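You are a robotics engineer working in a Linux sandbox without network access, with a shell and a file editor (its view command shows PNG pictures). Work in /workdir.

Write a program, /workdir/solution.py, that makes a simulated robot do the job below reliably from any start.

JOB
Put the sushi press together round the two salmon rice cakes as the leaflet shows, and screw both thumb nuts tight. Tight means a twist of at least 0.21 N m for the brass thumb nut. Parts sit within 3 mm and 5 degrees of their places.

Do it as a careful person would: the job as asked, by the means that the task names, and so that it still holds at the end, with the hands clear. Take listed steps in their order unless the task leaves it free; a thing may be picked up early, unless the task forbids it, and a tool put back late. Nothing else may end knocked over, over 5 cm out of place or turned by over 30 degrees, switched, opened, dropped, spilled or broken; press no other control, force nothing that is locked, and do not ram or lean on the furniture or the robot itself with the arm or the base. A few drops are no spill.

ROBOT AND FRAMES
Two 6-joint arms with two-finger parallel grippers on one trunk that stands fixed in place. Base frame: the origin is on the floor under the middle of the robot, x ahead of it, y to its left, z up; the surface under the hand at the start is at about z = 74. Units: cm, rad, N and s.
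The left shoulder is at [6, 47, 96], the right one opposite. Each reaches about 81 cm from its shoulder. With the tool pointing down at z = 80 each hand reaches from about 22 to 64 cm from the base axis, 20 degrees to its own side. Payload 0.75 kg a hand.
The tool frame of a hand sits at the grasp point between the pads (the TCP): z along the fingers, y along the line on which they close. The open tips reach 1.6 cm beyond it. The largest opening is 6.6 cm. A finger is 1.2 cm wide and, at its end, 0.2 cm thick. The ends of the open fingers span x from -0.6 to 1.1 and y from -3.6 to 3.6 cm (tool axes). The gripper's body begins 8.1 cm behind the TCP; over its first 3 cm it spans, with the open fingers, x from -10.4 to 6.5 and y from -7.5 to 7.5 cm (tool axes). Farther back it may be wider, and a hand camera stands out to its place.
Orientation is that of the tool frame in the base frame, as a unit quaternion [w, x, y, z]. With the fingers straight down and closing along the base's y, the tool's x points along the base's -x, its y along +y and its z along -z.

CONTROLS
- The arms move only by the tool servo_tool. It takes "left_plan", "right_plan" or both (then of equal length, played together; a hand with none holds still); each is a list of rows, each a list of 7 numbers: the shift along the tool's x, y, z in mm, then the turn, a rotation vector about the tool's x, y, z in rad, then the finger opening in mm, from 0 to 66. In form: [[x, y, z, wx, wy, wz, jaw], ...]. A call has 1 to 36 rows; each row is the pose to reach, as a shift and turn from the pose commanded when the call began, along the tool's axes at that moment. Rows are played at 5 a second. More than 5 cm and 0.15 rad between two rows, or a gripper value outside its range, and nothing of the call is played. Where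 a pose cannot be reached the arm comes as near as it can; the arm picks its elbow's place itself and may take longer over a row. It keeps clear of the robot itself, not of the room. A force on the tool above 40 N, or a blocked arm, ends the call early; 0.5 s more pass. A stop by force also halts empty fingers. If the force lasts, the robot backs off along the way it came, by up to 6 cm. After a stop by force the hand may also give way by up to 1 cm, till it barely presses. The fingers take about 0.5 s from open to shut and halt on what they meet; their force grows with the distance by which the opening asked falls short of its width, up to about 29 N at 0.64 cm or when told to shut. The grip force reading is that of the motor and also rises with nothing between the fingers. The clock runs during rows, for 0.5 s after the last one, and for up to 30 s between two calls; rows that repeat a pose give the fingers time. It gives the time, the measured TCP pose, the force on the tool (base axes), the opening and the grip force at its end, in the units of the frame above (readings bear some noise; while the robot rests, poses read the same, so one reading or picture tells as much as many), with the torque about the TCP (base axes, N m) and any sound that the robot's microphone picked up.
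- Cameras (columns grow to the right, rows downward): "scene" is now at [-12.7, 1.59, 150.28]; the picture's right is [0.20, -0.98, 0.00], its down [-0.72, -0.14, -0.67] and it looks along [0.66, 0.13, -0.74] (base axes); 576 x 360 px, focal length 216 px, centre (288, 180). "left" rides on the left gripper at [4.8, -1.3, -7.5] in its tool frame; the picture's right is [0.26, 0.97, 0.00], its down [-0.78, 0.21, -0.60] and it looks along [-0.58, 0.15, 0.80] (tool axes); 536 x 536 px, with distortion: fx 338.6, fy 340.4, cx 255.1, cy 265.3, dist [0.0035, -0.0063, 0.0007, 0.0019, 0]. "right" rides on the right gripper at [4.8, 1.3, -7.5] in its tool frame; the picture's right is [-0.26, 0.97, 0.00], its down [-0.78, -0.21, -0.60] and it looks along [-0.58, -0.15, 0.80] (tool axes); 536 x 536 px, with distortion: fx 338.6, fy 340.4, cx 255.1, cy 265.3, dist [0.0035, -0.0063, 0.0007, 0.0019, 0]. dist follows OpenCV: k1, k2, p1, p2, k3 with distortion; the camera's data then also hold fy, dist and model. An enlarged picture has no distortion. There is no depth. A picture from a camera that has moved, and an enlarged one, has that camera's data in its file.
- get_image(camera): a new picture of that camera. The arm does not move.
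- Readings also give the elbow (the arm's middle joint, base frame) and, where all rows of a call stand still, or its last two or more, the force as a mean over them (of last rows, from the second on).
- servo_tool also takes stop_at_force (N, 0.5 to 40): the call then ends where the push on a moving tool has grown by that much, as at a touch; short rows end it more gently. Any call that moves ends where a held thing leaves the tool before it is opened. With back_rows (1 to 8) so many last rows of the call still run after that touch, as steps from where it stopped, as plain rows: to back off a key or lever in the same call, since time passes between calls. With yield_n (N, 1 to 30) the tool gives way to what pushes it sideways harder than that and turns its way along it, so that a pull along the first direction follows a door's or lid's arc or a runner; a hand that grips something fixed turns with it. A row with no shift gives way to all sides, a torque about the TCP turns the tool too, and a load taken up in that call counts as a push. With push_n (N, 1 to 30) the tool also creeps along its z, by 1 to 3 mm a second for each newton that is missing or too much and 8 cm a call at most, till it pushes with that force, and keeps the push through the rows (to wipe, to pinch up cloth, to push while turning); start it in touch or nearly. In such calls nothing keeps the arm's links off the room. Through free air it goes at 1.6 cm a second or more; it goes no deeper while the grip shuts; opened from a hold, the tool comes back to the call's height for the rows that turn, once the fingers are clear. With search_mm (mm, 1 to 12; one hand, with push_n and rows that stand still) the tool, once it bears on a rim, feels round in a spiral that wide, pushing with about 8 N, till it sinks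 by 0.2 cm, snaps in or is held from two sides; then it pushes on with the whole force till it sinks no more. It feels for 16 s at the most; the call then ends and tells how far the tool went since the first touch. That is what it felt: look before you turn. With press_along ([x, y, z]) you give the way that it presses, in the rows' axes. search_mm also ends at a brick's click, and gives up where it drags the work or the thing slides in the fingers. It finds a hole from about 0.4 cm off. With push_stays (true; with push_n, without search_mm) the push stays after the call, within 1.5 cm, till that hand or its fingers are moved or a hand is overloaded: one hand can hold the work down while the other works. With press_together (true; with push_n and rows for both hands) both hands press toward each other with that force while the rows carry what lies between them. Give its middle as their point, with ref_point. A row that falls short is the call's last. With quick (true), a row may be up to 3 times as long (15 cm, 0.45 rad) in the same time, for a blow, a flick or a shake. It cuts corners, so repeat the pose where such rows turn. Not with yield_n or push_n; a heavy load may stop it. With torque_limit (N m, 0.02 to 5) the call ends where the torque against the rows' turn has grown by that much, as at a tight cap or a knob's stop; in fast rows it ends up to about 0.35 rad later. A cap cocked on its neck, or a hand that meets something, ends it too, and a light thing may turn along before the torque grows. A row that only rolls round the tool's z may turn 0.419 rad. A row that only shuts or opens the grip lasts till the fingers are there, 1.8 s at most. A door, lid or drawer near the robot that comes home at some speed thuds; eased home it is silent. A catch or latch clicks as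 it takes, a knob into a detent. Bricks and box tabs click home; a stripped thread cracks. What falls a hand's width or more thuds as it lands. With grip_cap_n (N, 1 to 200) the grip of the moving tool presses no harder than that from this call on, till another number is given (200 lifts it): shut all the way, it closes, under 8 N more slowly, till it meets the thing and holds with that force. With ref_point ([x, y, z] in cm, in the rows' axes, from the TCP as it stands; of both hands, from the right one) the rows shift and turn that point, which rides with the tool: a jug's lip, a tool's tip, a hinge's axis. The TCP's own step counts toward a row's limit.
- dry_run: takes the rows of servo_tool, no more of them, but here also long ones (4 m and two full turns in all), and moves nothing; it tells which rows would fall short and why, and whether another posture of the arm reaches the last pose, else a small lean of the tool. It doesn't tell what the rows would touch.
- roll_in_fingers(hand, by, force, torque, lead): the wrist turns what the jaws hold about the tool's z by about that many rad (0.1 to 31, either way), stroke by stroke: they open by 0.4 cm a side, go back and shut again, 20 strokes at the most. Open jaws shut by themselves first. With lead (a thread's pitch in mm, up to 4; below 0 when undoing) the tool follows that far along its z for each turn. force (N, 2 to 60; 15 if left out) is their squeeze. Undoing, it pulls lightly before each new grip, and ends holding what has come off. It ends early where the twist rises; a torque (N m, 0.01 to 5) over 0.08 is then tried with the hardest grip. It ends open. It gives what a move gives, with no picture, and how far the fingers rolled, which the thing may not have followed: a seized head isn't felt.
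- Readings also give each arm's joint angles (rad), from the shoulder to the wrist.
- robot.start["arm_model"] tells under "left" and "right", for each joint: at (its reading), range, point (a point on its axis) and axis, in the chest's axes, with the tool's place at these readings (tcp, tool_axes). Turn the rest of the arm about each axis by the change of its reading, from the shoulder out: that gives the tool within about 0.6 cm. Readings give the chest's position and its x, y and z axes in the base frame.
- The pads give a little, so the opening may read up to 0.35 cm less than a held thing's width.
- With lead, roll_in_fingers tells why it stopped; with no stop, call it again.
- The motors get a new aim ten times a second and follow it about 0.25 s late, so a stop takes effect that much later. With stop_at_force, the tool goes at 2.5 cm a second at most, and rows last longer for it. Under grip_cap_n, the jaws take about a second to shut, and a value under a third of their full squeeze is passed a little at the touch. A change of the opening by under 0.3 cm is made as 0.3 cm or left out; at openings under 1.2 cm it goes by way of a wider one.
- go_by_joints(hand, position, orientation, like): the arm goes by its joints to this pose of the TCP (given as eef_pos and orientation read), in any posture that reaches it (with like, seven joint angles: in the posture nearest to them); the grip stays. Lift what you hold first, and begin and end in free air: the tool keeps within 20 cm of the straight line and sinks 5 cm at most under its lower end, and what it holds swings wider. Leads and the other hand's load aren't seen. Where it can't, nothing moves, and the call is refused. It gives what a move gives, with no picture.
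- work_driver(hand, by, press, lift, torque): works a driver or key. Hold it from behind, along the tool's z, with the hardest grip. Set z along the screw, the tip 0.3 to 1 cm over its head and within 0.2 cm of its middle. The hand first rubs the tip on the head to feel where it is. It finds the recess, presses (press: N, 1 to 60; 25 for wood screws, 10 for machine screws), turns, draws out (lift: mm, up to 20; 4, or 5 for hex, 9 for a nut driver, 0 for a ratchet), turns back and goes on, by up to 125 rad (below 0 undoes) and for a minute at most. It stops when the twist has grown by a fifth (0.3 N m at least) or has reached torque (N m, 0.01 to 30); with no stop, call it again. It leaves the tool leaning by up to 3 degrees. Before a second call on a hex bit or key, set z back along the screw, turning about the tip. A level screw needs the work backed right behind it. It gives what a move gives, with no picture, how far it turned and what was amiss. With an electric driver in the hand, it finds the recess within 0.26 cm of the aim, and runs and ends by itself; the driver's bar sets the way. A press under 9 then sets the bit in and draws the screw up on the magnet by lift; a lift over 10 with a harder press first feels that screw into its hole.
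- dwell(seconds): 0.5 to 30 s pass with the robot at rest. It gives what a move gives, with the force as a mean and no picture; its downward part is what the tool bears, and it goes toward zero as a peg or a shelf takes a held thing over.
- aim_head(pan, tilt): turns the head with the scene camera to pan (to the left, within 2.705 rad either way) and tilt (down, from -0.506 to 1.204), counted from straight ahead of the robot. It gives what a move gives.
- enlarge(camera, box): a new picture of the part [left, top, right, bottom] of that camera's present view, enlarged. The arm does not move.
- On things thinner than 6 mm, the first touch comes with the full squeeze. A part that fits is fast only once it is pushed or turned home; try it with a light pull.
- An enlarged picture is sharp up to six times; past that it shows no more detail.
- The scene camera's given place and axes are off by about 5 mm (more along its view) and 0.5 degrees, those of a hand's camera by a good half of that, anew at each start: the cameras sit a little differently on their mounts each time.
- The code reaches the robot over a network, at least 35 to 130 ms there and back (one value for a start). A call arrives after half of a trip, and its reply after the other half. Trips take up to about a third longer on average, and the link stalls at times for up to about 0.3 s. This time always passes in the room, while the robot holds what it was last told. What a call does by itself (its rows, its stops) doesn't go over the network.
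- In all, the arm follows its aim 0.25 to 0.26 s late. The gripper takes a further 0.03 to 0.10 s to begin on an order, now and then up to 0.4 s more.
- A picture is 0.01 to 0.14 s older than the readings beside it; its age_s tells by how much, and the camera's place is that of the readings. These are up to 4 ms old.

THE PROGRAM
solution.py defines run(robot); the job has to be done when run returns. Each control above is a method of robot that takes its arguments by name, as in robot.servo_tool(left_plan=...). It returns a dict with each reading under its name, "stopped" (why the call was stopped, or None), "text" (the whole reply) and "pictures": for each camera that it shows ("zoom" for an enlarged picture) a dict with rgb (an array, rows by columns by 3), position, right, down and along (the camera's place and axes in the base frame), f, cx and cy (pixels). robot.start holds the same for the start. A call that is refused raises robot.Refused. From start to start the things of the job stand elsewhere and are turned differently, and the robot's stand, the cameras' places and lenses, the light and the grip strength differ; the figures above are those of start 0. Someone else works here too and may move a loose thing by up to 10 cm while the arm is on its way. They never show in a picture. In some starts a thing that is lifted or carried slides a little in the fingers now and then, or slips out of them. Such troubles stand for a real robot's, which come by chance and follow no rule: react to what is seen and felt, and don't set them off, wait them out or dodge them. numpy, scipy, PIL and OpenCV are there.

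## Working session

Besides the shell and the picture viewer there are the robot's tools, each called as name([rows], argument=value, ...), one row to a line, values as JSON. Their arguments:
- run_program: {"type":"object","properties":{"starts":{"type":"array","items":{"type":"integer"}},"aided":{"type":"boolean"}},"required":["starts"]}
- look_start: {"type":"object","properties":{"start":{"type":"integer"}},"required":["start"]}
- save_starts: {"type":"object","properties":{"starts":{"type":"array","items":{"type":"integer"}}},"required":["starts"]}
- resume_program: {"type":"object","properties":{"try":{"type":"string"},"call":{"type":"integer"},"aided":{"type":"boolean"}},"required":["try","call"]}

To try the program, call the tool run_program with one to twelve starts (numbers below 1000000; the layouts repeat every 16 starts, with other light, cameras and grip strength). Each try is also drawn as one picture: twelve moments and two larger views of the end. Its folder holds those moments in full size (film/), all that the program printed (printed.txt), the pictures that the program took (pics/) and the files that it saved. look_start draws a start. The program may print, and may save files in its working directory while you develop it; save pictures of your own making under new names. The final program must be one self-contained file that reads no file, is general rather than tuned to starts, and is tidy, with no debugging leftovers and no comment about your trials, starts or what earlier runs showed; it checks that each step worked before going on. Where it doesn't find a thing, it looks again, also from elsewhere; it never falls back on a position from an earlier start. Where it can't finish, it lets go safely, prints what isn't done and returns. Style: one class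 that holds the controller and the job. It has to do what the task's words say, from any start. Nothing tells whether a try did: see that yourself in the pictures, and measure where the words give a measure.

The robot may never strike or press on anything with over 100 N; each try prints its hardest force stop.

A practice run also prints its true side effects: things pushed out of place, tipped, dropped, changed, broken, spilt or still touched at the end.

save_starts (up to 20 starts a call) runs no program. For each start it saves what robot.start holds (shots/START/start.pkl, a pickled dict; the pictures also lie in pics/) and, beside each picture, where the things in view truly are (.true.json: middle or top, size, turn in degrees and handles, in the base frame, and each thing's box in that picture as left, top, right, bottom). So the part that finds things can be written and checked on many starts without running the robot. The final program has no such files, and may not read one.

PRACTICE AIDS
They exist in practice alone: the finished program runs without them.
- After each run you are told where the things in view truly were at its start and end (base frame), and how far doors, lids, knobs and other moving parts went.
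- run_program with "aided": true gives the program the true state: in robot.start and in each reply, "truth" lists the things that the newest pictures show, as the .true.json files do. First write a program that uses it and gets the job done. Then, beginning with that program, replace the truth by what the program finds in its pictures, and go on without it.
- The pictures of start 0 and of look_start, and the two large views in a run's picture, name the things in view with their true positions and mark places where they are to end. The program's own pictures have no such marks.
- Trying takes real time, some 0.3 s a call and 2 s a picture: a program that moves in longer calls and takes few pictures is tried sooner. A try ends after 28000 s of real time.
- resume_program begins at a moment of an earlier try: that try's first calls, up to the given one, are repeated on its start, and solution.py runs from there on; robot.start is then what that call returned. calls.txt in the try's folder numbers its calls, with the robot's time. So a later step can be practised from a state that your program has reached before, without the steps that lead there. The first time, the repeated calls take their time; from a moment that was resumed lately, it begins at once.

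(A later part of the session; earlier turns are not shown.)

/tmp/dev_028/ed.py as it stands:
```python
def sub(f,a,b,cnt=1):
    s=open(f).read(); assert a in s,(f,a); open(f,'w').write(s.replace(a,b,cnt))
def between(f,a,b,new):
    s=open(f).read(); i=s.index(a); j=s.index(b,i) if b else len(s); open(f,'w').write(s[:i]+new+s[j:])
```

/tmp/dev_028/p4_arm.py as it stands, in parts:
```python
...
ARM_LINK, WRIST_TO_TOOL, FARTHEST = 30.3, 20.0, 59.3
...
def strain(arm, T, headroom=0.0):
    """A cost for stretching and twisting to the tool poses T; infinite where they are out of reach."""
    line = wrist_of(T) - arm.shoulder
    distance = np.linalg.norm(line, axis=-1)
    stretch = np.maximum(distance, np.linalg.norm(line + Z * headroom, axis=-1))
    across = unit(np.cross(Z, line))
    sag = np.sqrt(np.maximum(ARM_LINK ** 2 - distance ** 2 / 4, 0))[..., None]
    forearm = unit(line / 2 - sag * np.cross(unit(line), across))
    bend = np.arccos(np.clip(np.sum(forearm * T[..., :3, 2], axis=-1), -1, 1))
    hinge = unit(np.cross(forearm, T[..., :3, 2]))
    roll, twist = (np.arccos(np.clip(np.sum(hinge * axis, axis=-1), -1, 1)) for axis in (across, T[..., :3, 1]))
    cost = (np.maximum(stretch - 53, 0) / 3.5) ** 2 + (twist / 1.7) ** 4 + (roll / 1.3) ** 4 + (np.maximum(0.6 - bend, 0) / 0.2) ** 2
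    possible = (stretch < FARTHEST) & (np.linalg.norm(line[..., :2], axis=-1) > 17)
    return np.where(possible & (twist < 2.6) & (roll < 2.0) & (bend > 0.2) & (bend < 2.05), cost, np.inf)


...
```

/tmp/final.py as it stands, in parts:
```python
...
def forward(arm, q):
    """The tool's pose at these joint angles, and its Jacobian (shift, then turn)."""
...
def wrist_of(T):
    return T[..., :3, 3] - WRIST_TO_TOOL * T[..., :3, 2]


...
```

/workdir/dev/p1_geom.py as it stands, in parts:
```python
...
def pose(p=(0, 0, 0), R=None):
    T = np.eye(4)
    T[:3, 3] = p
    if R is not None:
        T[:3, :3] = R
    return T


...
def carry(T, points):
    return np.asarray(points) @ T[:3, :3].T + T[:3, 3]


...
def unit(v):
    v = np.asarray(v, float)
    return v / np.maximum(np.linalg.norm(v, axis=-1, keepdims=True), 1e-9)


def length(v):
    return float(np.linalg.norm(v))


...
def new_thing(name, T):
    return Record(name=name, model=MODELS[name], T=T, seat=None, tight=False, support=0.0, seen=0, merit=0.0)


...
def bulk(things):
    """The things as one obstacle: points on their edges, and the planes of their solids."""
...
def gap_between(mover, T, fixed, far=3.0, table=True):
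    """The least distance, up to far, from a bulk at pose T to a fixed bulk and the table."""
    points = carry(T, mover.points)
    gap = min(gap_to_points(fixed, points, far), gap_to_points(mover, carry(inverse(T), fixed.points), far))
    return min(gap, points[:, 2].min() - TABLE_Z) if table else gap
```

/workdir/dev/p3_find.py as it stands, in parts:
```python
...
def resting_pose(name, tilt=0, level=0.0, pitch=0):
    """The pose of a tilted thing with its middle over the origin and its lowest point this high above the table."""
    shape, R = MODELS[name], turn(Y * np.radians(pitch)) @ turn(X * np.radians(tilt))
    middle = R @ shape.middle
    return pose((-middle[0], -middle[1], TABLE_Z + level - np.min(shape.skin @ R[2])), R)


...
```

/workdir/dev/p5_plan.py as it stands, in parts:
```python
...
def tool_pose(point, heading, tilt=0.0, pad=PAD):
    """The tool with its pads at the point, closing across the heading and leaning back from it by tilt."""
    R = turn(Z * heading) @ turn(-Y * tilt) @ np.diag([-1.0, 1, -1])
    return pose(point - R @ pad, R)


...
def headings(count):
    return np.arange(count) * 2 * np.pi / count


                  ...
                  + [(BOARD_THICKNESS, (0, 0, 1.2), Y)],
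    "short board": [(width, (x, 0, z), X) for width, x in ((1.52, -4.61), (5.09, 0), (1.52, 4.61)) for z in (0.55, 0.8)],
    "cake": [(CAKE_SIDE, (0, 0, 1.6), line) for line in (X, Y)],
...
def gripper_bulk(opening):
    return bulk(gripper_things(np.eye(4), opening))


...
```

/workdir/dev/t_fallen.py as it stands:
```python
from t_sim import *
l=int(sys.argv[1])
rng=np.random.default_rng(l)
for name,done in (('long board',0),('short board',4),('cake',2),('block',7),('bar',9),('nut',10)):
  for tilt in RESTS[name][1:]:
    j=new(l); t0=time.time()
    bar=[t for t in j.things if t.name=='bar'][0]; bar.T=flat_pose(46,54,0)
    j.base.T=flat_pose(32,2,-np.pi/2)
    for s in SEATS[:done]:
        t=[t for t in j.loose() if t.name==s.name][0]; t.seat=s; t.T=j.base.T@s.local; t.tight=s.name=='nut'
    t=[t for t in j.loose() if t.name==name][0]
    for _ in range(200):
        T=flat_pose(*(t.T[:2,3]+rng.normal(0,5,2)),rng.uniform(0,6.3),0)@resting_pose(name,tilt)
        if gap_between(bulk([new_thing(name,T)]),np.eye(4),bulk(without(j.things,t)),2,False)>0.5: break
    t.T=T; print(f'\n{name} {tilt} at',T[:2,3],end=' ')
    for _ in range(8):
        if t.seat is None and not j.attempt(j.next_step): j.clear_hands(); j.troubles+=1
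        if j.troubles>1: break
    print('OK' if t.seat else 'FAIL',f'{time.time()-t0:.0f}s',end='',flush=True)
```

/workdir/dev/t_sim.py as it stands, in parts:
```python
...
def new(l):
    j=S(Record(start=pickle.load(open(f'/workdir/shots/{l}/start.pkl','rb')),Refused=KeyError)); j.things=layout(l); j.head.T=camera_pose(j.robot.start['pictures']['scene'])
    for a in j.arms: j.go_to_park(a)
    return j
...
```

```bash
cd /workdir/dev; cat > /tmp/a.py <<'E'
from t_sim import *
np.set_printoptions(precision=2)
j=new(0); a=j.arms[0]
for q1 in (0,0.6,1.22):
    q=np.array([0,q1,1.0,0,1,0]); T=forward(a,q)[0]; line=wrist_of(T)-a.shoulder; d=length(line)
    print(q1,np.arcsin(line[2]/d)+np.arccos(d/2/ARM_LINK), a.limits.tolist())
fixed=bulk([new_thing('short board',np.eye(4))])
up=resting_pose('short board',0)
for z in (0.3,0.45,0.6,0.75,0.9,1.1):
  for y in (0,0.2):
    out=[]
    for side in (1,-1):
      for tilt in headings(64):
        line=X; across=unit(np.cross(line,Z))
        T=pose((4.61,y,z),np.c_[across,side*line,np.cross(across,side*line)])@tool_pose(np.zeros(3),0,tilt,PAD+0.2*Z)
        if not(T[2,2]<-0.4 and T[1,2]<-0.4): continue
        g=gap_between(gripper_bulk(2.02),T,fixed,0.5,False)
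        low=lambda M:np.min(carry(M@T,GRIPPER_CORNERS)[:,2])-74
        if g>0.05: out.append(f'{side}:{np.degrees(np.arccos(-T[2,2])):.0f} g{g:.2f} u{low(up):.2f} f{max(low(resting_pose("short board",t)) for t in (90,-90)):.2f}')
    print(z,y,' | '.join(out))
E
./py /tmp/a.py
```

```text
0 1.3805009960411845 [[-3.05433, 3.05433], [-1.81514, 1.22173], [0.03491, 3.10669], [-3.05433, 3.05433], [-1.8326, 2.19911], [-3.05433, 3.05433]]
0.6 0.7805009960697358 [[-3.05433, 3.05433], [-1.81514, 1.22173], [0.03491, 3.10669], [-3.05433, 3.05433], [-1.8326, 2.19911], [-3.05433, 3.05433]]
1.22 0.1605009960866676 [[-3.05433, 3.05433], [-1.81514, 1.22173], [0.03491, 3.10669], [-3.05433, 3.05433], [-1.8326, 2.19911], [-3.05433, 3.05433]]
0.3 0 1:56 g0.11 u-0.15 f0.31 | 1:62 g0.24 u-0.93 f0.34 | -1:62 g0.24 u-4.66 f0.32 | -1:56 g0.24 u-3.18 f0.28 | -1:51 g0.18 u-1.67 f0.25
0.3 0.2 1:51 g0.13 u-0.12 f0.47 | 1:56 g0.25 u-0.15 f0.51 | 1:62 g0.25 u-0.93 f0.54 | -1:62 g0.25 u-4.66 f0.52 | -1:56 g0.25 u-3.18 f0.48 | -1:51 g0.25 u-1.67 f0.45 | -1:45 g0.17 u-0.14 f0.41
0.45 0 1:62 g0.21 u-0.78 f0.34 | -1:62 g0.23 u-4.51 f0.32 | -1:56 g0.23 u-3.03 f0.28 | -1:51 g0.10 u-1.52 f0.25
0.45 0.2 1:51 g0.05 u0.03 f0.47 | 1:56 g0.21 u0.00 f0.51 | 1:62 g0.25 u-0.78 f0.54 | -1:62 g0.25 u-4.51 f0.52 | -1:56 g0.25 u-3.03 f0.48 | -1:51 g0.23 u-1.52 f0.45 | -1:45 g0.10 u0.01 f0.41
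0.6 0 1:62 g0.11 u-0.63 f0.34 | -1:62 g0.24 u-4.36 f0.32 | -1:56 g0.15 u-2.88 f0.28
0.6 0.2 1:56 g0.12 u0.15 f0.51 | 1:62 g0.19 u-0.63 f0.54 | -1:62 g0.25 u-4.36 f0.52 | -1:56 g0.25 u-2.88 f0.48 | -1:51 g0.16 u-1.37 f0.45
0.75 0 -1:62 g0.17 u-4.21 f0.32
0.75 0.2 1:62 g0.13 u-0.48 f0.54 | -1:62 g0.25 u-4.21 f0.52 | -1:56 g0.15 u-2.73 f0.48 | -1:51 g0.06 u-1.22 f0.45
0.9 0 -1:62 g0.06 u-4.06 f0.32
0.9 0.2 1:62 g0.06 u-0.33 f0.54 | -1:62 g0.19 u-4.06 f0.52 | -1:56 g0.08 u-2.58 f0.48
1.1 0 
1.1 0.2 
```

```bash
cd /workdir/dev; python3 - <<'E'
from ed import *
sub('p5_plan.py','''[(width, (x, 0, z), X) for width, x in ((1.52, -4.61), (5.09, 0), (1.52, 4.61)) for z in (0.55, 0.8)]''','''[(width, (x, y, 0.58), X) for width, x in ((1.52, -4.61), (5.09, 0), (1.52, 4.61)) for y in (-0.24, 0.24)]''')
sub('p4_arm.py','''    possible = (stretch < FARTHEST) & (np.linalg.norm(line[..., :2], axis=-1) > 17)
''','''    elbow_height = line[..., 2] - ARM_LINK * forearm[..., 2]
    possible = (stretch < FARTHEST) & (np.linalg.norm(line[..., :2], axis=-1) > 17) & (elbow_height > 6.5)
''')
sub('t_fallen.py',"for name,done in (('long board',0),('short board',4),('cake',2),('block',7),('bar',9),('nut',10)):","for name,done in [x for x in (('long board',0),('short board',4),('cake',2),('block',7),('bar',9),('nut',10)) if x[0][:2] in sys.argv[2]]:")
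E
(timeout 560 ./py t_fallen.py 0 sh,nu > /tmp/o1 2>&1 & timeout 560 ./py t_fallen.py 5 sh,nu > /tmp/o2 2>&1; wait); cut -c1-420 /tmp/o1 /tmp/o2
```

```text
short board 90 at [66.3 43. ] sho l 0.5+1.8; sho l 1.7+1.8; [short board l c=18.0 90->90 w1.5+0.8 tool -34->-34] [short board l c=8.3 90->0 w1.5+0.8 tool -34->56] sho l 0.2+1.8; OK 8s
short board 180 at [66.7 38.9] sho l 0.5+1.8; sho l 1.7+1.8; [short board l c=19.5 180->90 w1.5+0.8 tool 45->-45] [short board l c=8.4 90->0 w1.5+0.5 tool -34->56] sho l 0.2+1.8; OK 7s
nut 90 at [ 68.8 -13.7] [nut r c=1.5 0->0 w2.9+1.8 tool 23->23] nut r 0.0+1.8; [nut r c=18.5 90->90 w1.6+1.8 tool 45->15] [nut r c=3.9 90->0 w2.9+1.8 tool -48->51] nut l 0.3+1.8; OK 5s
nut 180 at [ 55.8 -20.8] [nut r c=1.5 0->0 w2.9+1.8 tool 23->23] nut r 0.0+1.8; [nut r c=18.0 180->90 w2.9+1.8 tool -45->52] [nut r c=3.7 90->0 w2.9+1.8 tool -45->45] nut l 0.3+1.8; OK 10s

short board 90 at [64.2 46.1] sho l 1.6+1.8; sho l 2.6+1.8; [short board l c=17.5 90->90 w1.5+0.8 tool 11->11] [short board l c=8.2 90->0 w1.5+0.8 tool -34->56] sho l 0.1+1.8; OK 8s
short board 180 at [60.7 38.1] sho l 1.6+1.8; sho l 2.6+1.8; [short board l c=19.5 180->90 w1.5+0.8 tool 45->-45] [short board l c=8.2 90->0 w1.5+0.8 tool -34->56] sho l 0.2+1.8; OK 7s
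nut 90 at [ 69.7 -14.6] [nut r c=2.4 0->0 w2.9+1.8 tool 29->29] nut r 0.1+1.8; [nut r c=19.6 90->90 w2.9+1.8 tool 44->37] [nut l c=4.7 90->0 w2.9+1.8 tool 47->-45] nut l 0.0+1.8; OK 5s
nut 180 at [57.5 -8. ] [nut r c=2.4 0->0 w2.9+1.8 tool 29->29] nut r 0.1+1.8; [nut r c=17.9 180->90 w2.9+1.8 tool 45->-47] [nut l c=2.7 90->0 w2.9+1.8 tool 47->-45] nut l 0.0+1.8; OK 9s
```

run_program(starts=[32,33,34,35,36,37,38,39,40,41,42,43], aided=true)

```text
start 32: the program ran to its end; ended at 1761 s after 1202 calls; force stops 0; side effects: none; picture: runs/029_start32/film.png
truly, at the start (base frame, cm): sushi press base middle [56.8, 3.0, 80.3], turned -90.0 degrees; long slotted board middle [41.0, 29.4, 76.4], turned -117.0 degrees; salmon rice cake middle [42.7, -20.0, 76.4], turned -61.0 degrees; pressing block middle [55.6, -15.0, 75.8], turned -94.0 degrees; long slotted board middle [51.6, 31.5, 76.4], turned -92.0 degrees; salmon rice cake middle [46.1, -27.3, 76.4], turned -68.0 degrees; pressing block middle [55.6, -26.6, 75.8], turned -86.0 degrees; short slotted board middle [66.2, 41.6, 76.1], turned 10.0 degrees; short slotted board middle [60.9, 33.8, 76.1], turned 13.0 degrees; short slotted board middle [60.8, 28.1, 76.1], turned -3.0 degrees; clamp bar middle [42.5, 5.4, 74.8], turned -104.0 degrees; brass thumb nut middle [62.1, -17.7, 74.8], turned 89.0 degrees; brass thumb nut middle [64.9, -24.7, 74.8], turned 55.0 degrees; blue oblong platter middle [44.4, -23.7, 74.4], turned -65.0 degrees
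truly, at the end (base frame, cm): sushi press base middle [32.3, 1.0, 80.3], turned -92.0 degrees; long slotted board middle [29.1, 1.0, 78.2], turned -92.0 degrees; pressing block middle [32.3, 4.0, 81.4], turned -92.0 degrees; long slotted board middle [35.4, 0.8, 78.2], turned -92.0 degrees; pressing block middle [32.1, -2.3, 81.4], turned -2.0 degrees; short slotted board middle [32.0, -5.5, 78.5], turned -2.0 degrees; short slotted board middle [32.2, 0.9, 78.5], turned -2.0 degrees; short slotted board middle [32.5, 7.3, 78.5], turned -2.0 degrees; clamp bar middle [32.2, 1.0, 84.0], turned -92.0 degrees; brass thumb nut middle [32.7, 12.1, 85.7], turned -1.0 degrees; brass thumb nut middle [31.8, -10.2, 85.7], turned 46.0 degrees; blue oblong platter middle [44.4, -23.7, 74.4], turned -65.0 degrees
Trouble: practice drop of long board.
Trouble: practice drop of short board.
Trouble: stopped in row 4 (left hand): the held thing left the tool; the commanded pose is now the measured one.
Trouble: stopped in row 4 (left hand): the held thing left the tool; the commanded pose is now the measured one.
The press is together, and both nuts are tight.

start 33: the program ran to its end; ended at 2090 s after 1367 calls; force stops 0; side effects: none; picture: runs/029_start33/film.png
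truly, at the start (base frame, cm): sushi press base middle [58.4, 5.4, 80.3], turned -86.0 degrees; long slotted board middle [35.8, 29.8, 76.4], turned -53.0 degrees; salmon rice cake middle [41.2, -14.0, 76.4], turned -84.0 degrees; pressing block middle [54.6, -14.6, 75.8], turned -97.0 degrees; long slotted board middle [46.6, 31.5, 76.4], turned -73.0 degrees; salmon rice cake middle [41.5, -22.0, 76.4], turned -91.0 degrees; pressing block middle [55.5, -25.1, 75.8], turned -72.0 degrees; short slotted board middle [57.9, 40.9, 76.1], turned -25.0 degrees; short slotted board middle [58.2, 33.6, 76.1], turned 4.0 degrees; short slotted board middle [57.2, 29.4, 76.1], turned 3.0 degrees; clamp bar middle [42.1, 4.7, 74.8], turned -68.0 degrees; brass thumb nut middle [65.8, -16.2, 74.8], turned 96.0 degrees; brass thumb nut middle [70.0, -26.0, 74.8], turned 69.0 degrees; blue oblong platter middle [41.4, -18.0, 74.4], turned -88.0 degrees
truly, at the end (base frame, cm): sushi press base middle [32.5, 3.8, 80.3], turned -92.0 degrees; long slotted board middle [29.3, 3.9, 78.2], turned -92.0 degrees; pressing block middle [32.6, 6.9, 81.4], turned -92.0 degrees; long slotted board middle [35.7, 3.7, 78.2], turned -92.0 degrees; pressing block middle [32.3, 0.5, 81.4], turned -2.0 degrees; short slotted board middle [32.5, 3.8, 78.5], turned -2.0 degrees; short slotted board middle [32.7, 10.2, 78.5], turned -2.0 degrees; short slotted board middle [32.3, -2.7, 78.5], turned 178.0 degrees; clamp bar middle [32.4, 3.8, 84.0], turned -92.0 degrees; brass thumb nut middle [32.8, 15.0, 85.7], turned 125.0 degrees; brass thumb nut middle [32.2, -7.4, 85.7], turned 33.0 degrees
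Trouble: practice drop of long board.
Trouble: practice drop of short board.
Trouble: practice drop of nut.
The press is together, and both nuts are tight.

start 34: the program ran to its end; ended at 1921 s after 1302 calls; force stops 0; side effects: none; picture: runs/029_start34/film.png
truly, at the start (base frame, cm): sushi press base middle [57.9, 5.5, 80.3], turned -77.0 degrees; long slotted board middle [44.5, 28.2, 76.4], turned -88.0 degrees; salmon rice cake middle [42.2, -16.6, 76.4], turned -104.0 degrees; pressing block middle [54.9, -13.8, 75.8], turned -94.0 degrees; long slotted board middle [49.3, 33.2, 76.4], turned -88.0 degrees; salmon rice cake middle [39.8, -24.2, 76.4], turned -111.0 degrees; pressing block middle [55.9, -24.4, 75.8], turned -93.0 degrees; short slotted board middle [64.6, 41.6, 76.1], turned -5.0 degrees; short slotted board middle [63.9, 36.4, 76.1], turned 2.0 degrees; short slotted board middle [65.6, 23.0, 76.1], turned -2.0 degrees; clamp bar middle [42.4, 3.4, 74.8], turned -99.0 degrees; brass thumb nut middle [62.9, -16.2, 74.8], turned 104.0 degrees; brass thumb nut middle [62.6, -27.5, 74.8], turned 107.0 degrees; blue oblong platter middle [41.0, -20.4, 74.4], turned -108.0 degrees
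truly, at the end (base frame, cm): sushi press base middle [33.6, 2.5, 80.3], turned -92.0 degrees; long slotted board middle [36.8, 2.4, 78.2], turned 88.0 degrees; pressing block middle [33.7, 5.7, 81.4], turned -92.0 degrees; long slotted board middle [30.4, 2.6, 78.2], turned -92.0 degrees; pressing block middle [33.6, -0.7, 81.4], turned -92.0 degrees; short slotted board middle [33.4, -3.9, 78.5], turned 178.0 degrees; short slotted board middle [33.6, 2.5, 78.5], turned -2.0 degrees; short slotted board middle [33.8, 8.9, 78.5], turned -2.0 degrees; clamp bar middle [33.6, 2.6, 84.0], turned -92.0 degrees; brass thumb nut middle [34.0, 13.7, 85.7], turned 172.0 degrees; brass thumb nut middle [33.3, -8.7, 85.7], turned 109.0 degrees; blue oblong platter middle [41.0, -20.4, 74.4], turned -108.0 degrees
Trouble: practice drop of bar.
Trouble: the left hand has no clear way.
Trouble: the left hand has no clear way.
Trouble: practice drop of long board.
Trouble: the left hand has no clear way.
Trouble: the left hand has no clear way.
Trouble: practice drop of short board.
Trouble: the left hand cannot reach.
Trouble: the left hand cannot reach.
Trouble: the left hand cannot reach.
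The press is together, and both nuts are tight.

start 35: the program ran to its end; ended at 2015 s after 1320 calls; force stops 0; side effects: none; picture: runs/029_start35/film.png
truly, at the start (base frame, cm): sushi press base middle [57.3, 5.0, 80.3], turned -90.0 degrees; long slotted board middle [39.6, 26.5, 76.4], turned -83.0 degrees; salmon rice cake middle [38.2, -19.2, 76.4], turned -57.0 degrees; pressing block middle [55.0, -15.8, 75.8], turned -74.0 degrees; long slotted board middle [48.7, 34.0, 76.4], turned -108.0 degrees; salmon rice cake middle [42.1, -26.2, 76.4], turned -64.0 degrees; pressing block middle [54.6, -28.2, 75.8], turned -68.0 degrees; short slotted board middle [64.4, 42.3, 76.1], turned 20.0 degrees; short slotted board middle [67.4, 31.2, 76.1], turned 6.0 degrees; short slotted board middle [54.1, 21.4, 76.1], turned 5.0 degrees; clamp bar middle [43.6, 2.1, 74.8], turned -71.0 degrees; brass thumb nut middle [62.9, -17.9, 74.8], turned 113.0 degrees; brass thumb nut middle [64.4, -23.2, 74.8], turned 85.0 degrees; blue oblong platter middle [40.1, -22.7, 74.4], turned -61.0 degrees
truly, at the end (base frame, cm): sushi press base middle [32.8, 1.2, 80.3], turned -91.0 degrees; long slotted board middle [29.5, 1.3, 78.2], turned -91.0 degrees; pressing block middle [32.7, 4.4, 81.4], turned -1.0 degrees; long slotted board middle [35.9, 1.2, 78.2], turned 89.0 degrees; pressing block middle [32.6, -2.0, 81.4], turned -1.0 degrees; short slotted board middle [32.7, 1.2, 78.5], turned -1.0 degrees; short slotted board middle [32.8, 7.7, 78.5], turned -1.0 degrees; short slotted board middle [32.6, -5.1, 78.5], turned 179.0 degrees; clamp bar middle [32.7, 1.3, 84.0], turned -91.0 degrees; brass thumb nut middle [33.0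, 12.4, 85.7], turned 138.0 degrees; brass thumb nut middle [32.6, -10.0, 85.7], turned -4.0 degrees; blue oblong platter middle [40.1, -22.7, 74.4], turned -61.0 degrees
Trouble: practice drop of long board.
Trouble: practice drop of short board.
Trouble: the left hand cannot reach.
Trouble: the left hand has no clear way.
Trouble: the left hand has no clear way.
Trouble: the left hand has no clear way.
Trouble: the left hand has no clear way.
Trouble: practice drop of nut.
The press is together, and both nuts are tight.

start 36: the program ran to its end; ended at 1943 s after 1284 calls; force stops 0; side effects: none; picture: runs/029_start36/film.png
truly, at the start (base frame, cm): sushi press base middle [56.0, 5.7, 80.3], turned -74.0 degrees; long slotted board middle [43.8, 34.4, 76.4], turned -78.0 degrees; salmon rice cake middle [46.5, -18.9, 76.4], turned -82.0 degrees; pressing block middle [55.9, -14.7, 75.8], turned -104.0 degrees; long slotted board middle [50.6, 31.2, 76.4], turned -86.0 degrees; salmon rice cake middle [47.1, -26.9, 76.4], turned -89.0 degrees; pressing block middle [57.9, -27.0, 75.8], turned -115.0 degrees; short slotted board middle [61.7, 38.1, 76.1], turned -15.0 degrees; short slotted board middle [65.1, 31.9, 76.1], turned 19.0 degrees; short slotted board middle [61.3, 24.6, 76.1], turned 14.0 degrees; clamp bar middle [40.2, 8.6, 74.8], turned -81.0 degrees; brass thumb nut middle [64.4, -13.8, 74.8], turned 68.0 degrees; brass thumb nut middle [64.6, -22.3, 74.8], turned 76.0 degrees; blue oblong platter middle [46.8, -22.9, 74.4], turned -86.0 degrees
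truly, at the end (base frame, cm): sushi press base middle [31.7, 0.7, 80.3], turned -90.0 degrees; long slotted board middle [28.5, 0.7, 78.2], turned -90.0 degrees; pressing block middle [31.7, 3.9, 81.4], turned -90.0 degrees; long slotted board middle [34.9, 0.7, 78.2], turned -90.0 degrees; pressing block middle [31.6, -2.6, 81.4], turned -90.0 degrees; short slotted board middle [31.7, -5.7, 78.5], turned 180.0 degrees; short slotted board middle [31.7, 7.1, 78.5], turned 0.0 degrees; short slotted board middle [31.7, 0.7, 78.5], turned 0.0 degrees; clamp bar middle [31.7, 0.8, 84.0], turned -90.0 degrees; brass thumb nut middle [31.6, -10.5, 85.7], turned 42.0 degrees; brass thumb nut middle [31.7, 11.9, 85.7], turned 79.0 degrees; blue oblong platter middle [46.8, -22.9, 74.4], turned -86.0 degrees
Trouble: stopped in row 4 (left hand): the held thing left the tool; the commanded pose is now the measured one.
Trouble: practice drop of long board.
Trouble: practice drop of short board.
Trouble: practice drop of nut.
The press is together, and both nuts are tight.

start 37: the program ran to its end; ended at 2310 s after 1486 calls; force stops 0; side effects: none; picture: runs/029_start37/film.png
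truly, at the start (base frame, cm): sushi press base middle [55.8, 4.6, 80.3], turned -85.0 degrees; long slotted board middle [37.1, 33.7, 76.4], turned -102.0 degrees; salmon rice cake middle [43.7, -21.4, 76.4], turned -72.0 degrees; pressing block middle [56.2, -14.3, 75.8], turned -82.0 degrees; long slotted board middle [48.7, 32.0, 76.4], turned -102.0 degrees; salmon rice cake middle [45.6, -29.1, 76.4], turned -79.0 degrees; pressing block middle [58.0, -28.2, 75.8], turned -97.0 degrees; short slotted board middle [63.5, 42.0, 76.1], turned 34.0 degrees; short slotted board middle [69.3, 34.2, 76.1], turned 5.0 degrees; short slotted board middle [60.0, 24.1, 76.1], turned 30.0 degrees; clamp bar middle [39.9, 8.9, 74.8], turned -76.0 degrees; brass thumb nut middle [62.3, -16.0, 74.8], turned 101.0 degrees; brass thumb nut middle [67.6, -23.1, 74.8], turned 63.0 degrees
truly, at the end (base frame, cm): sushi press base middle [31.7, 0.5, 80.3], turned -90.0 degrees; long slotted board middle [28.5, 0.5, 78.2], turned -90.0 degrees; pressing block middle [31.6, 3.7, 81.4], turned -90.0 degrees; long slotted board middle [34.9, 0.5, 78.2], turned 90.0 degrees; pressing block middle [31.6, -2.7, 81.4], turned -90.0 degrees; short slotted board middle [31.7, 0.5, 78.5], turned 0.0 degrees; short slotted board middle [31.7, 6.9, 78.5], turned -180.0 degrees; short slotted board middle [31.7, -5.9, 78.5], turned -180.0 degrees; clamp bar middle [31.6, 0.5, 84.0], turned -90.0 degrees; brass thumb nut middle [31.7, 11.7, 85.7], turned 67.0 degrees; brass thumb nut middle [31.7, -10.7, 85.7], turned 140.0 degrees; blue oblong platter middle [44.6, -25.3, 74.4], turned -76.0 degrees
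Trouble: practice drop of long board.
Trouble: practice drop of short board.
Trouble: the short board is not where it was.
Trouble: practice drop of block.
Trouble: stopped in row 4 (right hand): the held thing left the tool; the commanded pose is now the measured one.
Trouble: the fingers met something above the nut.
The press is together, and both nuts are tight.

start 38: the program ran to its end; ended at 1953 s after 1316 calls; force stops 0; side effects: none; picture: runs/029_start38/film.png
truly, at the start (base frame, cm): sushi press base middle [57.4, 5.8, 80.3], turned -84.0 degrees; long slotted board middle [41.0, 31.6, 76.4], turned -66.0 degrees; salmon rice cake middle [35.1, -14.6, 76.4], turned -97.0 degrees; pressing block middle [46.0, -16.8, 75.8], turned -125.0 degrees; long slotted board middle [50.2, 33.5, 76.4], turned -83.0 degrees; salmon rice cake middle [33.6, -22.4, 76.4], turned -104.0 degrees; pressing block middle [55.2, -22.4, 75.8], turned -104.0 degrees; short slotted board middle [65.9, 39.6, 76.1], turned 4.0 degrees; short slotted board middle [65.3, 31.6, 76.1], turned -15.0 degrees; short slotted board middle [59.2, 25.7, 76.1], turned 15.0 degrees; clamp bar middle [40.7, 4.9, 74.8], turned -72.0 degrees; brass thumb nut middle [62.1, -19.2, 74.8], turned 93.0 degrees; brass thumb nut middle [61.9, -26.3, 74.8], turned 92.0 degrees; blue oblong platter middle [34.4, -18.5, 74.4], turned -101.0 degrees
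truly, at the end (base frame, cm): sushi press base middle [34.1, 4.2, 80.3], turned -79.0 degrees; long slotted board middle [31.0, 3.5, 78.2], turned -79.0 degrees; pressing block middle [34.7, 1.0, 81.4], turned -79.0 degrees; long slotted board middle [37.3, 4.8, 78.2], turned -79.0 degrees; pressing block middle [33.4, 7.2, 81.4], turned -78.0 degrees; short slotted board middle [32.8, 10.5, 78.5], turned 12.0 degrees; short slotted board middle [35.4, -2.1, 78.5], turned 11.0 degrees; short slotted board middle [34.1, 4.1, 78.5], turned 12.0 degrees; clamp bar middle [34.0, 4.3, 84.0], turned -79.0 degrees; brass thumb nut middle [31.9, 15.1, 85.7], turned -58.0 degrees; brass thumb nut middle [36.4, -6.8, 85.7], turned 127.0 degrees; blue oblong platter middle [34.1, -19.0, 74.4], turned -98.0 degrees
Trouble: practice drop of long board.
Trouble: practice drop of short board.
Trouble: practice drop of nut.
The press is together, and both nuts are tight.

start 39: the program ran to its end; ended at 1908 s after 1301 calls; force stops 0; side effects: none; picture: runs/029_start39/film.png
truly, at the start (base frame, cm): sushi press base middle [53.2, 4.8, 80.3], turned -89.0 degrees; long slotted board middle [35.6, 30.7, 76.4], turned -124.0 degrees; salmon rice cake middle [39.8, -16.1, 76.4], turned -91.0 degrees; pressing block middle [54.4, -15.2, 75.8], turned -87.0 degrees; long slotted board middle [49.3, 32.9, 76.4], turned -90.0 degrees; salmon rice cake middle [39.1, -24.0, 76.4], turned -98.0 degrees; pressing block middle [58.5, -25.4, 75.8], turned -96.0 degrees; short slotted board middle [72.4, 35.6, 76.1], turned -36.0 degrees; short slotted board middle [57.8, 37.4, 76.1], turned -20.0 degrees; short slotted board middle [61.4, 24.2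, 76.1], turned 17.0 degrees; clamp bar middle [42.0, 4.9, 74.8], turned -95.0 degrees; brass thumb nut middle [63.6, -13.5, 74.8], turned 114.0 degrees; brass thumb nut middle [64.8, -24.6, 74.8], turned 111.0 degrees; blue oblong platter middle [39.4, -20.0, 74.4], turned -95.0 degrees
truly, at the end (base frame, cm): sushi press base middle [32.5, 2.0, 80.3], turned -92.0 degrees; long slotted board middle [35.7, 1.8, 78.2], turned -92.0 degrees; pressing block middle [32.6, 5.0, 81.4], turned 88.0 degrees; long slotted board middle [29.3, 2.1, 78.2], turned -92.0 degrees; pressing block middle [32.3, -1.2, 81.4], turned -92.0 degrees; short slotted board middle [32.2, -4.5, 78.5], turned 178.0 degrees; short slotted board middle [32.5, 1.9, 78.5], turned -2.0 degrees; short slotted board middle [32.7, 8.3, 78.5], turned -2.0 degrees; clamp bar middle [32.4, 2.0, 84.0], turned -92.0 degrees; brass thumb nut middle [32.1, -9.2, 85.7], turned 169.0 degrees; brass thumb nut middle [32.9, 13.2, 85.7], turned -164.0 degrees; blue oblong platter middle [39.4, -20.2, 74.4], turned -94.0 degrees
Trouble: practice drop of long board.
Trouble: practice drop of short board.
Trouble: practice drop of block.
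The press is together, and both nuts are tight.

start 40: the program ran to its end; ended at 791 s after 489 calls; force stops 0; side effects: none; picture: runs/029_start40/film.png
truly, at the start (base frame, cm): sushi press base middle [56.8, 5.6, 80.3], turned -101.0 degrees; long slotted board middle [41.9, 31.6, 76.4], turned -58.0 degrees; salmon rice cake middle [35.0, -7.0, 76.4], turned -93.0 degrees; pressing block middle [46.0, -18.2, 75.8], turned -89.0 degrees; long slotted board middle [50.9, 33.8, 76.4], turned -83.0 degrees; salmon rice cake middle [34.0, -14.9, 76.4], turned -100.0 degrees; pressing block middle [54.1, -16.0, 75.8], turned -116.0 degrees; short slotted board middle [64.2, 38.3, 76.1], turned -10.0 degrees; short slotted board middle [65.4, 30.8, 76.1], turned -6.0 degrees; short slotted board middle [59.6, 25.8, 76.1], turned 3.0 degrees; clamp bar middle [43.2, 3.8, 74.8], turned -88.0 degrees; brass thumb nut middle [63.0, -16.9, 74.8], turned 90.0 degrees; brass thumb nut middle [71.7, -22.9, 74.8], turned 53.0 degrees; blue oblong platter middle [34.5, -11.0, 74.4], turned -97.0 degrees
truly, at the end (base frame, cm): sushi press base middle [32.1, 3.4, 80.3], turned -80.0 degrees; long slotted board middle [28.9, 2.8, 78.2], turned -80.0 degrees; salmon rice cake middle [32.6, 0.2, 78.0], turned -170.0 degrees; pressing block middle [46.0, -18.2, 75.8], turned -89.0 degrees; long slotted board middle [35.2, 3.9, 78.2], turned 100.0 degrees; salmon rice cake middle [26.7, -15.5, 76.4], turned -63.0 degrees; pressing block middle [54.1, -16.0, 75.8], turned -116.0 degrees; short slotted board middle [64.2, 38.3, 76.1], turned -10.0 degrees; short slotted board middle [65.4, 30.8, 76.1], turned -6.0 degrees; short slotted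 board middle [59.6, 25.8, 76.1], turned 3.0 degrees; clamp bar middle [54.8, 51.4, 74.8], turned 0.0 degrees; brass thumb nut middle [63.0, -16.9, 74.8], turned 90.0 degrees; brass thumb nut middle [71.7, -22.9, 74.8], turned 53.0 degrees
Trouble: practice drop of bar.
Trouble: the bar is not where it was.
Trouble: practice drop of long board.
Trouble: the base is not to be seen.
Trouble: the base is not to be seen.
Trouble: the base is not to be seen.
Trouble: the base is not to be seen.
Trouble: the base is not to be seen.
Trouble: the base is not to be seen.
Trouble: the base is not to be seen.
Not done: fitting a cake, fitting a short board, fitting a short board, fitting a short board, fitting a block, fitting a block, fitting a bar, fitting a nut, fitting a nut

start 41: the program ran to its end; ended at 500 s after 247 calls; force stops 0; side effects: none; picture: runs/029_start41/film.png
truly, at the start (base frame, cm): sushi press base middle [58.5, 4.5, 80.3], turned -60.0 degrees; long slotted board middle [33.9, 32.0, 76.4], turned -85.0 degrees; salmon rice cake middle [40.5, -18.7, 76.4], turned -67.0 degrees; pressing block middle [54.0, -17.0, 75.8], turned -98.0 degrees; long slotted board middle [41.1, 29.6, 76.4], turned -82.0 degrees; salmon rice cake middle [43.0, -26.2, 76.4], turned -74.0 degrees; pressing block middle [55.5, -25.4, 75.8], turned -79.0 degrees; short slotted board middle [56.1, 39.1, 76.1], turned -1.0 degrees; short slotted board middle [66.3, 23.1, 76.1], turned 3.0 degrees; short slotted board middle [51.1, 31.4, 76.1], turned -11.0 degrees; clamp bar middle [40.0, 4.5, 74.8], turned -77.0 degrees; brass thumb nut middle [62.7, -16.1, 74.8], turned 113.0 degrees; brass thumb nut middle [68.7, -18.9, 74.8], turned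 64.0 degrees; blue oblong platter middle [41.7, -22.4, 74.4], turned -71.0 degrees
truly, at the end (base frame, cm): sushi press base middle [31.7, 1.6, 80.3], turned -91.0 degrees; long slotted board middle [30.8, 1.7, 77.0], turned -91.0 degrees; salmon rice cake middle [40.5, -18.7, 76.4], turned -67.0 degrees; pressing block middle [54.0, -17.0, 75.8], turned -98.0 degrees; long slotted board middle [39.8, 22.9, 74.6], turned -79.0 degrees; salmon rice cake middle [43.0, -26.2, 76.4], turned -74.0 degrees; pressing block middle [55.5, -25.4, 75.8], turned -79.0 degrees; short slotted board middle [56.1, 39.1, 76.1], turned -1.0 degrees; short slotted board middle [66.3, 23.1, 76.1], turned 3.0 degrees; short slotted board middle [51.1, 31.4, 76.1], turned -11.0 degrees; clamp bar middle [55.5, 48.7, 74.8], turned 0.0 degrees; brass thumb nut middle [62.7, -16.1, 74.8], turned 113.0 degrees; brass thumb nut middle [68.7, -18.9, 74.8], turned 64.0 degrees; blue oblong platter middle [41.7, -22.4, 74.4], turned -71.0 degrees
Trouble: the bar is not where it was.
Trouble: stopped in row 8 (left hand): the held thing left the tool; the commanded pose is now the measured one.
Trouble: stopped in row 1 (right hand): the held thing left the tool; the commanded pose is now the measured one.
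Trouble: practice drop of long board.
Trouble: stopped in row 34 (left hand): the held thing left the tool; the commanded pose is now the measured one.
Trouble: the base is not to be seen.
Trouble: the base is not to be seen.
Trouble: the base is not to be seen.
Trouble: the base is not to be seen.
Trouble: the base is not to be seen.
Not done: fitting a long board, fitting a long board, fitting a cake, fitting a cake, fitting a short board, fitting a short board, fitting a short board, fitting a block, fitting a block, fitting a bar, fitting a nut, fitting a nut

start 42: the program ran to its end; ended at 767 s after 567 calls; force stops 0; side effects: none; picture: runs/029_start42/film.png
truly, at the start (base frame, cm): sushi press base middle [57.2, 4.4, 80.3], turned -94.0 degrees; long slotted board middle [43.6, 36.6, 76.4], turned -99.0 degrees; salmon rice cake middle [37.1, -17.1, 76.4], turned -68.0 degrees; pressing block middle [51.5, -16.6, 75.8], turned -66.0 degrees; long slotted board middle [49.9, 35.0, 76.4], turned -92.0 degrees; salmon rice cake middle [39.5, -24.7, 76.4], turned -75.0 degrees; pressing block middle [57.9, -26.4, 75.8], turned -70.0 degrees; short slotted board middle [63.4, 37.2, 76.1], turned -6.0 degrees; short slotted board middle [61.4, 22.5, 76.1], turned 16.0 degrees; short slotted board middle [58.8, 31.0, 76.1], turned -6.0 degrees; clamp bar middle [40.2, 7.4, 74.8], turned -66.0 degrees; brass thumb nut middle [64.5, -15.8, 74.8], turned 89.0 degrees; brass thumb nut middle [71.3, -21.2, 74.8], turned 73.0 degrees; blue oblong platter middle [38.3, -20.9, 74.4], turned -72.0 degrees
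truly, at the end (base frame, cm): sushi press base middle [31.4, 1.6, 80.3], turned -89.0 degrees; long slotted board middle [34.6, 1.6, 78.2], turned 91.0 degrees; salmon rice cake middle [31.4, 4.7, 78.0], turned -89.0 degrees; pressing block middle [51.5, -16.6, 75.8], turned -66.0 degrees; long slotted board middle [28.2, 1.5, 78.2], turned -89.0 degrees; salmon rice cake middle [31.4, -1.6, 78.0], turned -89.0 degrees; pressing block middle [57.9, -26.4, 75.8], turned -70.0 degrees; short slotted board middle [31.3, 7.9, 78.5], turned 1.0 degrees; short slotted board middle [65.0, 11.5, 74.6], turned 12.0 degrees; short slotted board middle [31.4, 1.5, 78.5], turned 1.0 degrees; clamp bar middle [47.6, 51.6, 74.8], turned 0.0 degrees; brass thumb nut middle [64.5, -15.8, 74.8], turned 89.0 degrees; brass thumb nut middle [71.3, -21.2, 74.8], turned 73.0 degrees; blue oblong platter middle [38.3, -20.9, 74.4], turned -72.0 degrees
Trouble: practice drop of long board.
Trouble: practice drop of short board.
Trouble: no way to move a part on.
Trouble: no way to move a part on.
Trouble: no way to move a part on.
Trouble: no way to move a part on.
Trouble: no way to move a part on.
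Trouble: no way to move a part on.
Trouble: no way to move a part on.
Trouble: no way to move a part on.
Not done: fitting a short board, fitting a block, fitting a block, fitting a bar, fitting a nut, fitting a nut

start 43: the program ran to its end; ended at 1924 s after 1300 calls; force stops 1, the hardest at 40 N; side effects: none; picture: runs/029_start43/film.png
truly, at the start (base frame, cm): sushi press base middle [57.3, 4.3, 80.3], turned -85.0 degrees; long slotted board middle [43.6, 31.8, 76.4], turned -73.0 degrees; salmon rice cake middle [44.7, -20.9, 76.4], turned -108.0 degrees; pressing block middle [54.3, -16.7, 75.8], turned -99.0 degrees; long slotted board middle [52.0, 34.5, 76.4], turned -93.0 degrees; salmon rice cake middle [41.7, -28.3, 76.4], turned -115.0 degrees; pressing block middle [55.5, -28.3, 75.8], turned -109.0 degrees; short slotted board middle [61.4, 43.2, 76.1], turned 5.0 degrees; short slotted board middle [60.6, 33.8, 76.1], turned -28.0 degrees; short slotted board middle [61.0, 26.7, 76.1], turned 14.0 degrees; clamp bar middle [44.0, 8.6, 74.8], turned -103.0 degrees; brass thumb nut middle [64.4, -17.0, 74.8], turned 86.0 degrees; brass thumb nut middle [71.4, -26.0, 74.8], turned 91.0 degrees; blue oblong platter middle [43.2, -24.6, 74.4], turned -112.0 degrees
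truly, at the end (base frame, cm): sushi press base middle [31.5, -0.2, 80.3], turned -91.0 degrees; long slotted board middle [28.3, 0.0, 78.2], turned -91.0 degrees; pressing block middle [31.6, 3.1, 81.4], turned -91.0 degrees; long slotted board middle [34.7, -0.2, 78.2], turned -91.0 degrees; pressing block middle [31.4, -3.4, 81.4], turned -91.0 degrees; short slotted board middle [31.5, -0.1, 78.5], turned -1.0 degrees; short slotted board middle [31.7, 6.3, 78.5], turned -1.0 degrees; short slotted board middle [31.3, -6.5, 78.5], turned 179.0 degrees; clamp bar middle [31.5, -0.1, 84.0], turned -91.0 degrees; brass thumb nut middle [31.7, 11.0, 85.7], turned 116.0 degrees; brass thumb nut middle [31.3, -11.4, 85.7], turned -152.0 degrees; blue oblong platter middle [43.2, -24.6, 74.4], turned -112.0 degrees
Trouble: stopped in row 1 (left hand): the force on the tool passed its limit at 40 N (the readings are from after the stop); the commanded pose is now the measured one.
Trouble: practice drop of long board.
Trouble: practice drop of short board.
Trouble: practice drop of nut.
The press is together, and both nuts are tight.
```

```bash
cd /workdir/dev; for s in 40 41 42 43; do echo "== $s"; grep "TROUBLE\|DROP\|LANDED\|TILTED\|EXC\|REFUSED" ../runs/029_start$s/notes.txt | sed 's/ t=[0-9]* w=[0-9]*//; s/; the commanded pose is now the measured one//' | cut -c1-200 | uniq -f1 | head -14; done; for s in 32 36 37; do echo "== $s"; grep -B4 "TROUBLE stopped\|TROUBLE the fingers\|TROUBLE the short" ../runs/029_start$s/notes.txt | grep -v "   mv\|TEXT" | sed 's/ t=[0-9]* w=[0-9]*//; s/; the commanded pose is now the measured one//' | cut -c1-190; done
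```

```text
== 40
[24] DROP bar [49.62 11.6  90.52]
[26] LANDED [([45.7, 10.5, 76.4], -51.0, 8)]
[26] TROUBLE practice drop of bar ['put_down', 'set_down']
[54] TILTED clamp bar [34.0, 15.9, 78.1] -60.0 40
[86] TROUBLE the bar is not where it was ['put_down', 'take', 'approach']
[243] TILTED long slotted board [51.1, 32.8, 87.0] -86.0 24
[243] DROP long board [52.34 34.32 84.93]
[244] TILTED long slotted board [48.6, 35.7, 74.6] -93.0 90
[245] LANDED [([40.8, 0.6, 78.2], -78.0, 0), ([48.6, 35.7, 74.6], -93.0, 90)]
[245] TROUBLE practice drop of long board ['fill', 'fit_part']
[449] TROUBLE the base is not to be seen ['take_stock', 'scan']
== 41
[16] TROUBLE the bar is not where it was ['put_down', 'take', 'approach']
[47] TROUBLE stopped in row 8 (left hand): the held thing left the tool ['put_down', 'set_down', 'travel', 'move', 'follow', 'send']
[80] TROUBLE stopped in row 1 (right hand): the held thing left the tool ['put_down', 'set_down', 'travel', 'move', 'follow', 'send']
[178] DROP long board [41.71 21.51 89.27]
[179] TILTED long slotted board [39.8, 22.9, 74.6] -79.0 90
[180] LANDED [([33.9, 32.0, 76.4], -85.0, 0), ([39.8, 22.9, 74.6], -79.0, 90), ([41.7, -22.4, 74.4], -71.0, 0)]
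[180] TROUBLE practice drop of long board ['fill', 'fit_part']
[209] TROUBLE stopped in row 34 (left hand): the held thing left the tool ['fill', 'fit_part', 'travel', 'move', 'follow', 'send']
[219] TROUBLE the base is not to be seen ['take_stock', 'scan']
== 42
[146] TILTED long slotted board [44.3, 33.6, 89.3] -99.0 35
[146] DROP long board [44.56 32.57 87.33]
[147] TILTED long slotted board [45.9, 27.9, 74.6] -83.0 90
[148] LANDED [([45.9, 27.9, 74.6], -83.0, 90), ([28.2, 1.5, 78.2], -89.0, 0), ([38.3, -20.9, 74.4], -72.0, 0)]
[148] TROUBLE practice drop of long board ['fill', 'fit_part']
[504] TILTED short slotted board [58.7, 18.3, 85.6] 17.0 36
[504] DROP short board [59.73 19.43 83.58]
[505] TILTED short slotted board [65.0, 11.5, 74.6] 12.0 90
[506] LANDED [([31.3, 7.9, 78.5], 1.0, 0), ([65.0, 11.5, 74.6], 12.0, 90), ([31.4, 1.5, 78.5], 1.0, 0)]
[506] TROUBLE practice drop of short board ['fill', 'fit_part']
[521] TROUBLE no way to move a part on ['fill', 'put_down']
== 43
[37] TROUBLE stopped in row 1 (left hand): the force on the tool passed its limit at 40 N (the readings are from after the stop) ['put_down', 'set_down', 'let_go', 'set_jaw', 'send']
[95] DROP long board [42.09 19.21 89.24]
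[97] LANDED [([42.4, 15.0, 76.4], -79.0, 0), ([52.0, 34.5, 76.4], -93.0, 0), ([43.2, -24.6, 74.4], -112.0, 0)]
[97] TROUBLE practice drop of long board ['fill', 'fit_part']
[473] TILTED short slotted board [58.6, 19.1, 85.0] 11.0 26
[473] DROP short board [59.64 20.08 83.15]
[474] TILTED short slotted board [63.0, 21.7, 74.6] 37.0 90
[475] LANDED [([31.7, -0.1, 78.5], 0.0, 0), ([31.7, 6.3, 78.5], -1.0, 0), ([63.0, 21.7, 74.6], 37.0, 90)]
[475] TROUBLE practice drop of short board ['fill', 'fit_part']
[507] TILTED short slotted board [52.8, 0.3, 83.8] -141.0 36
[1021] DROP nut [ 54.86 -26.89  89.05]
[1022] TILTED brass thumb nut [49.6, -40.8, 74.8] 179.0 180
[1023] LANDED [([31.7, 11.2, 85.7], 117.0, 0), ([49.6, -40.8, 74.8], 179.0, 180)]
[1023] TROUBLE practice drop of nut ['fill', 'fit_part']
== 32
[641] grip left 2.9
[643] look l hand [ 0.04 -0.02 -0.02] [ 0.   0.2 -0.1] part [0.01 0.03 0.09] [-0.1 -0.3 -0. ] 1.0 198 obs [0. 0. 0.] [0. 0. 0.] 
[645] TROUBLE stopped in row 4 (left hand): the held thing left the tool ['fill', 'fit_part', 'follow', 'send']
--
[670] grip left 2.9
[672] look l hand [ 0.07 -0.06 -0.02] [ 0.1  0.1 -0.1] part [0.02 0.03 0.04] [-0.1 -0.2 -0. ] 1.0 203 obs [0. 0. 0.] [0. 0. 0.] 
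[674] TROUBLE stopped in row 4 (left hand): the held thing left the tool ['fill', 'fit_part', 'travel', 'move', 'follow', 'send']
== 36
[20] grip left 2.9
[22] look l hand [-0.04  0.04  0.  ] [-0.  -0.1 -0.1] part [ 0.01 -0.01  0.03] [-0.  -0.1  0.2] 1.0 259 obs [-0.03  0.04 -0.  ] [-0.   0.   0.1] 
[24] TROUBLE stopped in row 4 (left hand): the held thing left the tool ['put_down', 'set_down', 'travel', 'move', 'follow', 'send']
== 37
[486] look l hand [-0.13  0.02  0.03] [ 0.3  0.1 -0.4] part [-0.28  0.08  0.  ] [-0.   0.   1.9] 0.56 178 obs [0. 0. 0.] [0. 0. 0.] sh0.6
[488] look l hand [ 0.01  0.   -0.04] [-0.2  0.1 -0. ] sh0.5
[490] look l hand [-0.03 -0.   -0.01] [-0.1 -0.  -0.1] part [-0.05  0.02 -0.  ] [-0. -0.  0.] 0.47 198 obs [0. 0. 0.] [0. 0. 0.] sh0.5
[490] TROUBLE the short board is not where it was ['fill', 'put_down', 'take', 'approach']
--
[1174] look r hand [-0.08  0.04  0.06] [-0.1 -0.2 -0.2] part [-0.04 -0.01  0.01] [-0.  0. -0.] 0.91 35 obs [ 0.02 -0.03  0.  ] [0.  0.  0.2] pl0.7
[1176] TILTED brass thumb nut [51.3, -27.6, 74.8] 58.0 180
[1176] TROUBLE stopped in row 4 (right hand): the held thing left the tool ['fill', 'fit_part', 'travel', 'move', 'follow', 'send']
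--
[1236] >> lower right 
[1238] TROUBLE the fingers met something above the nut ['fill', 'put_down', 'take']
```

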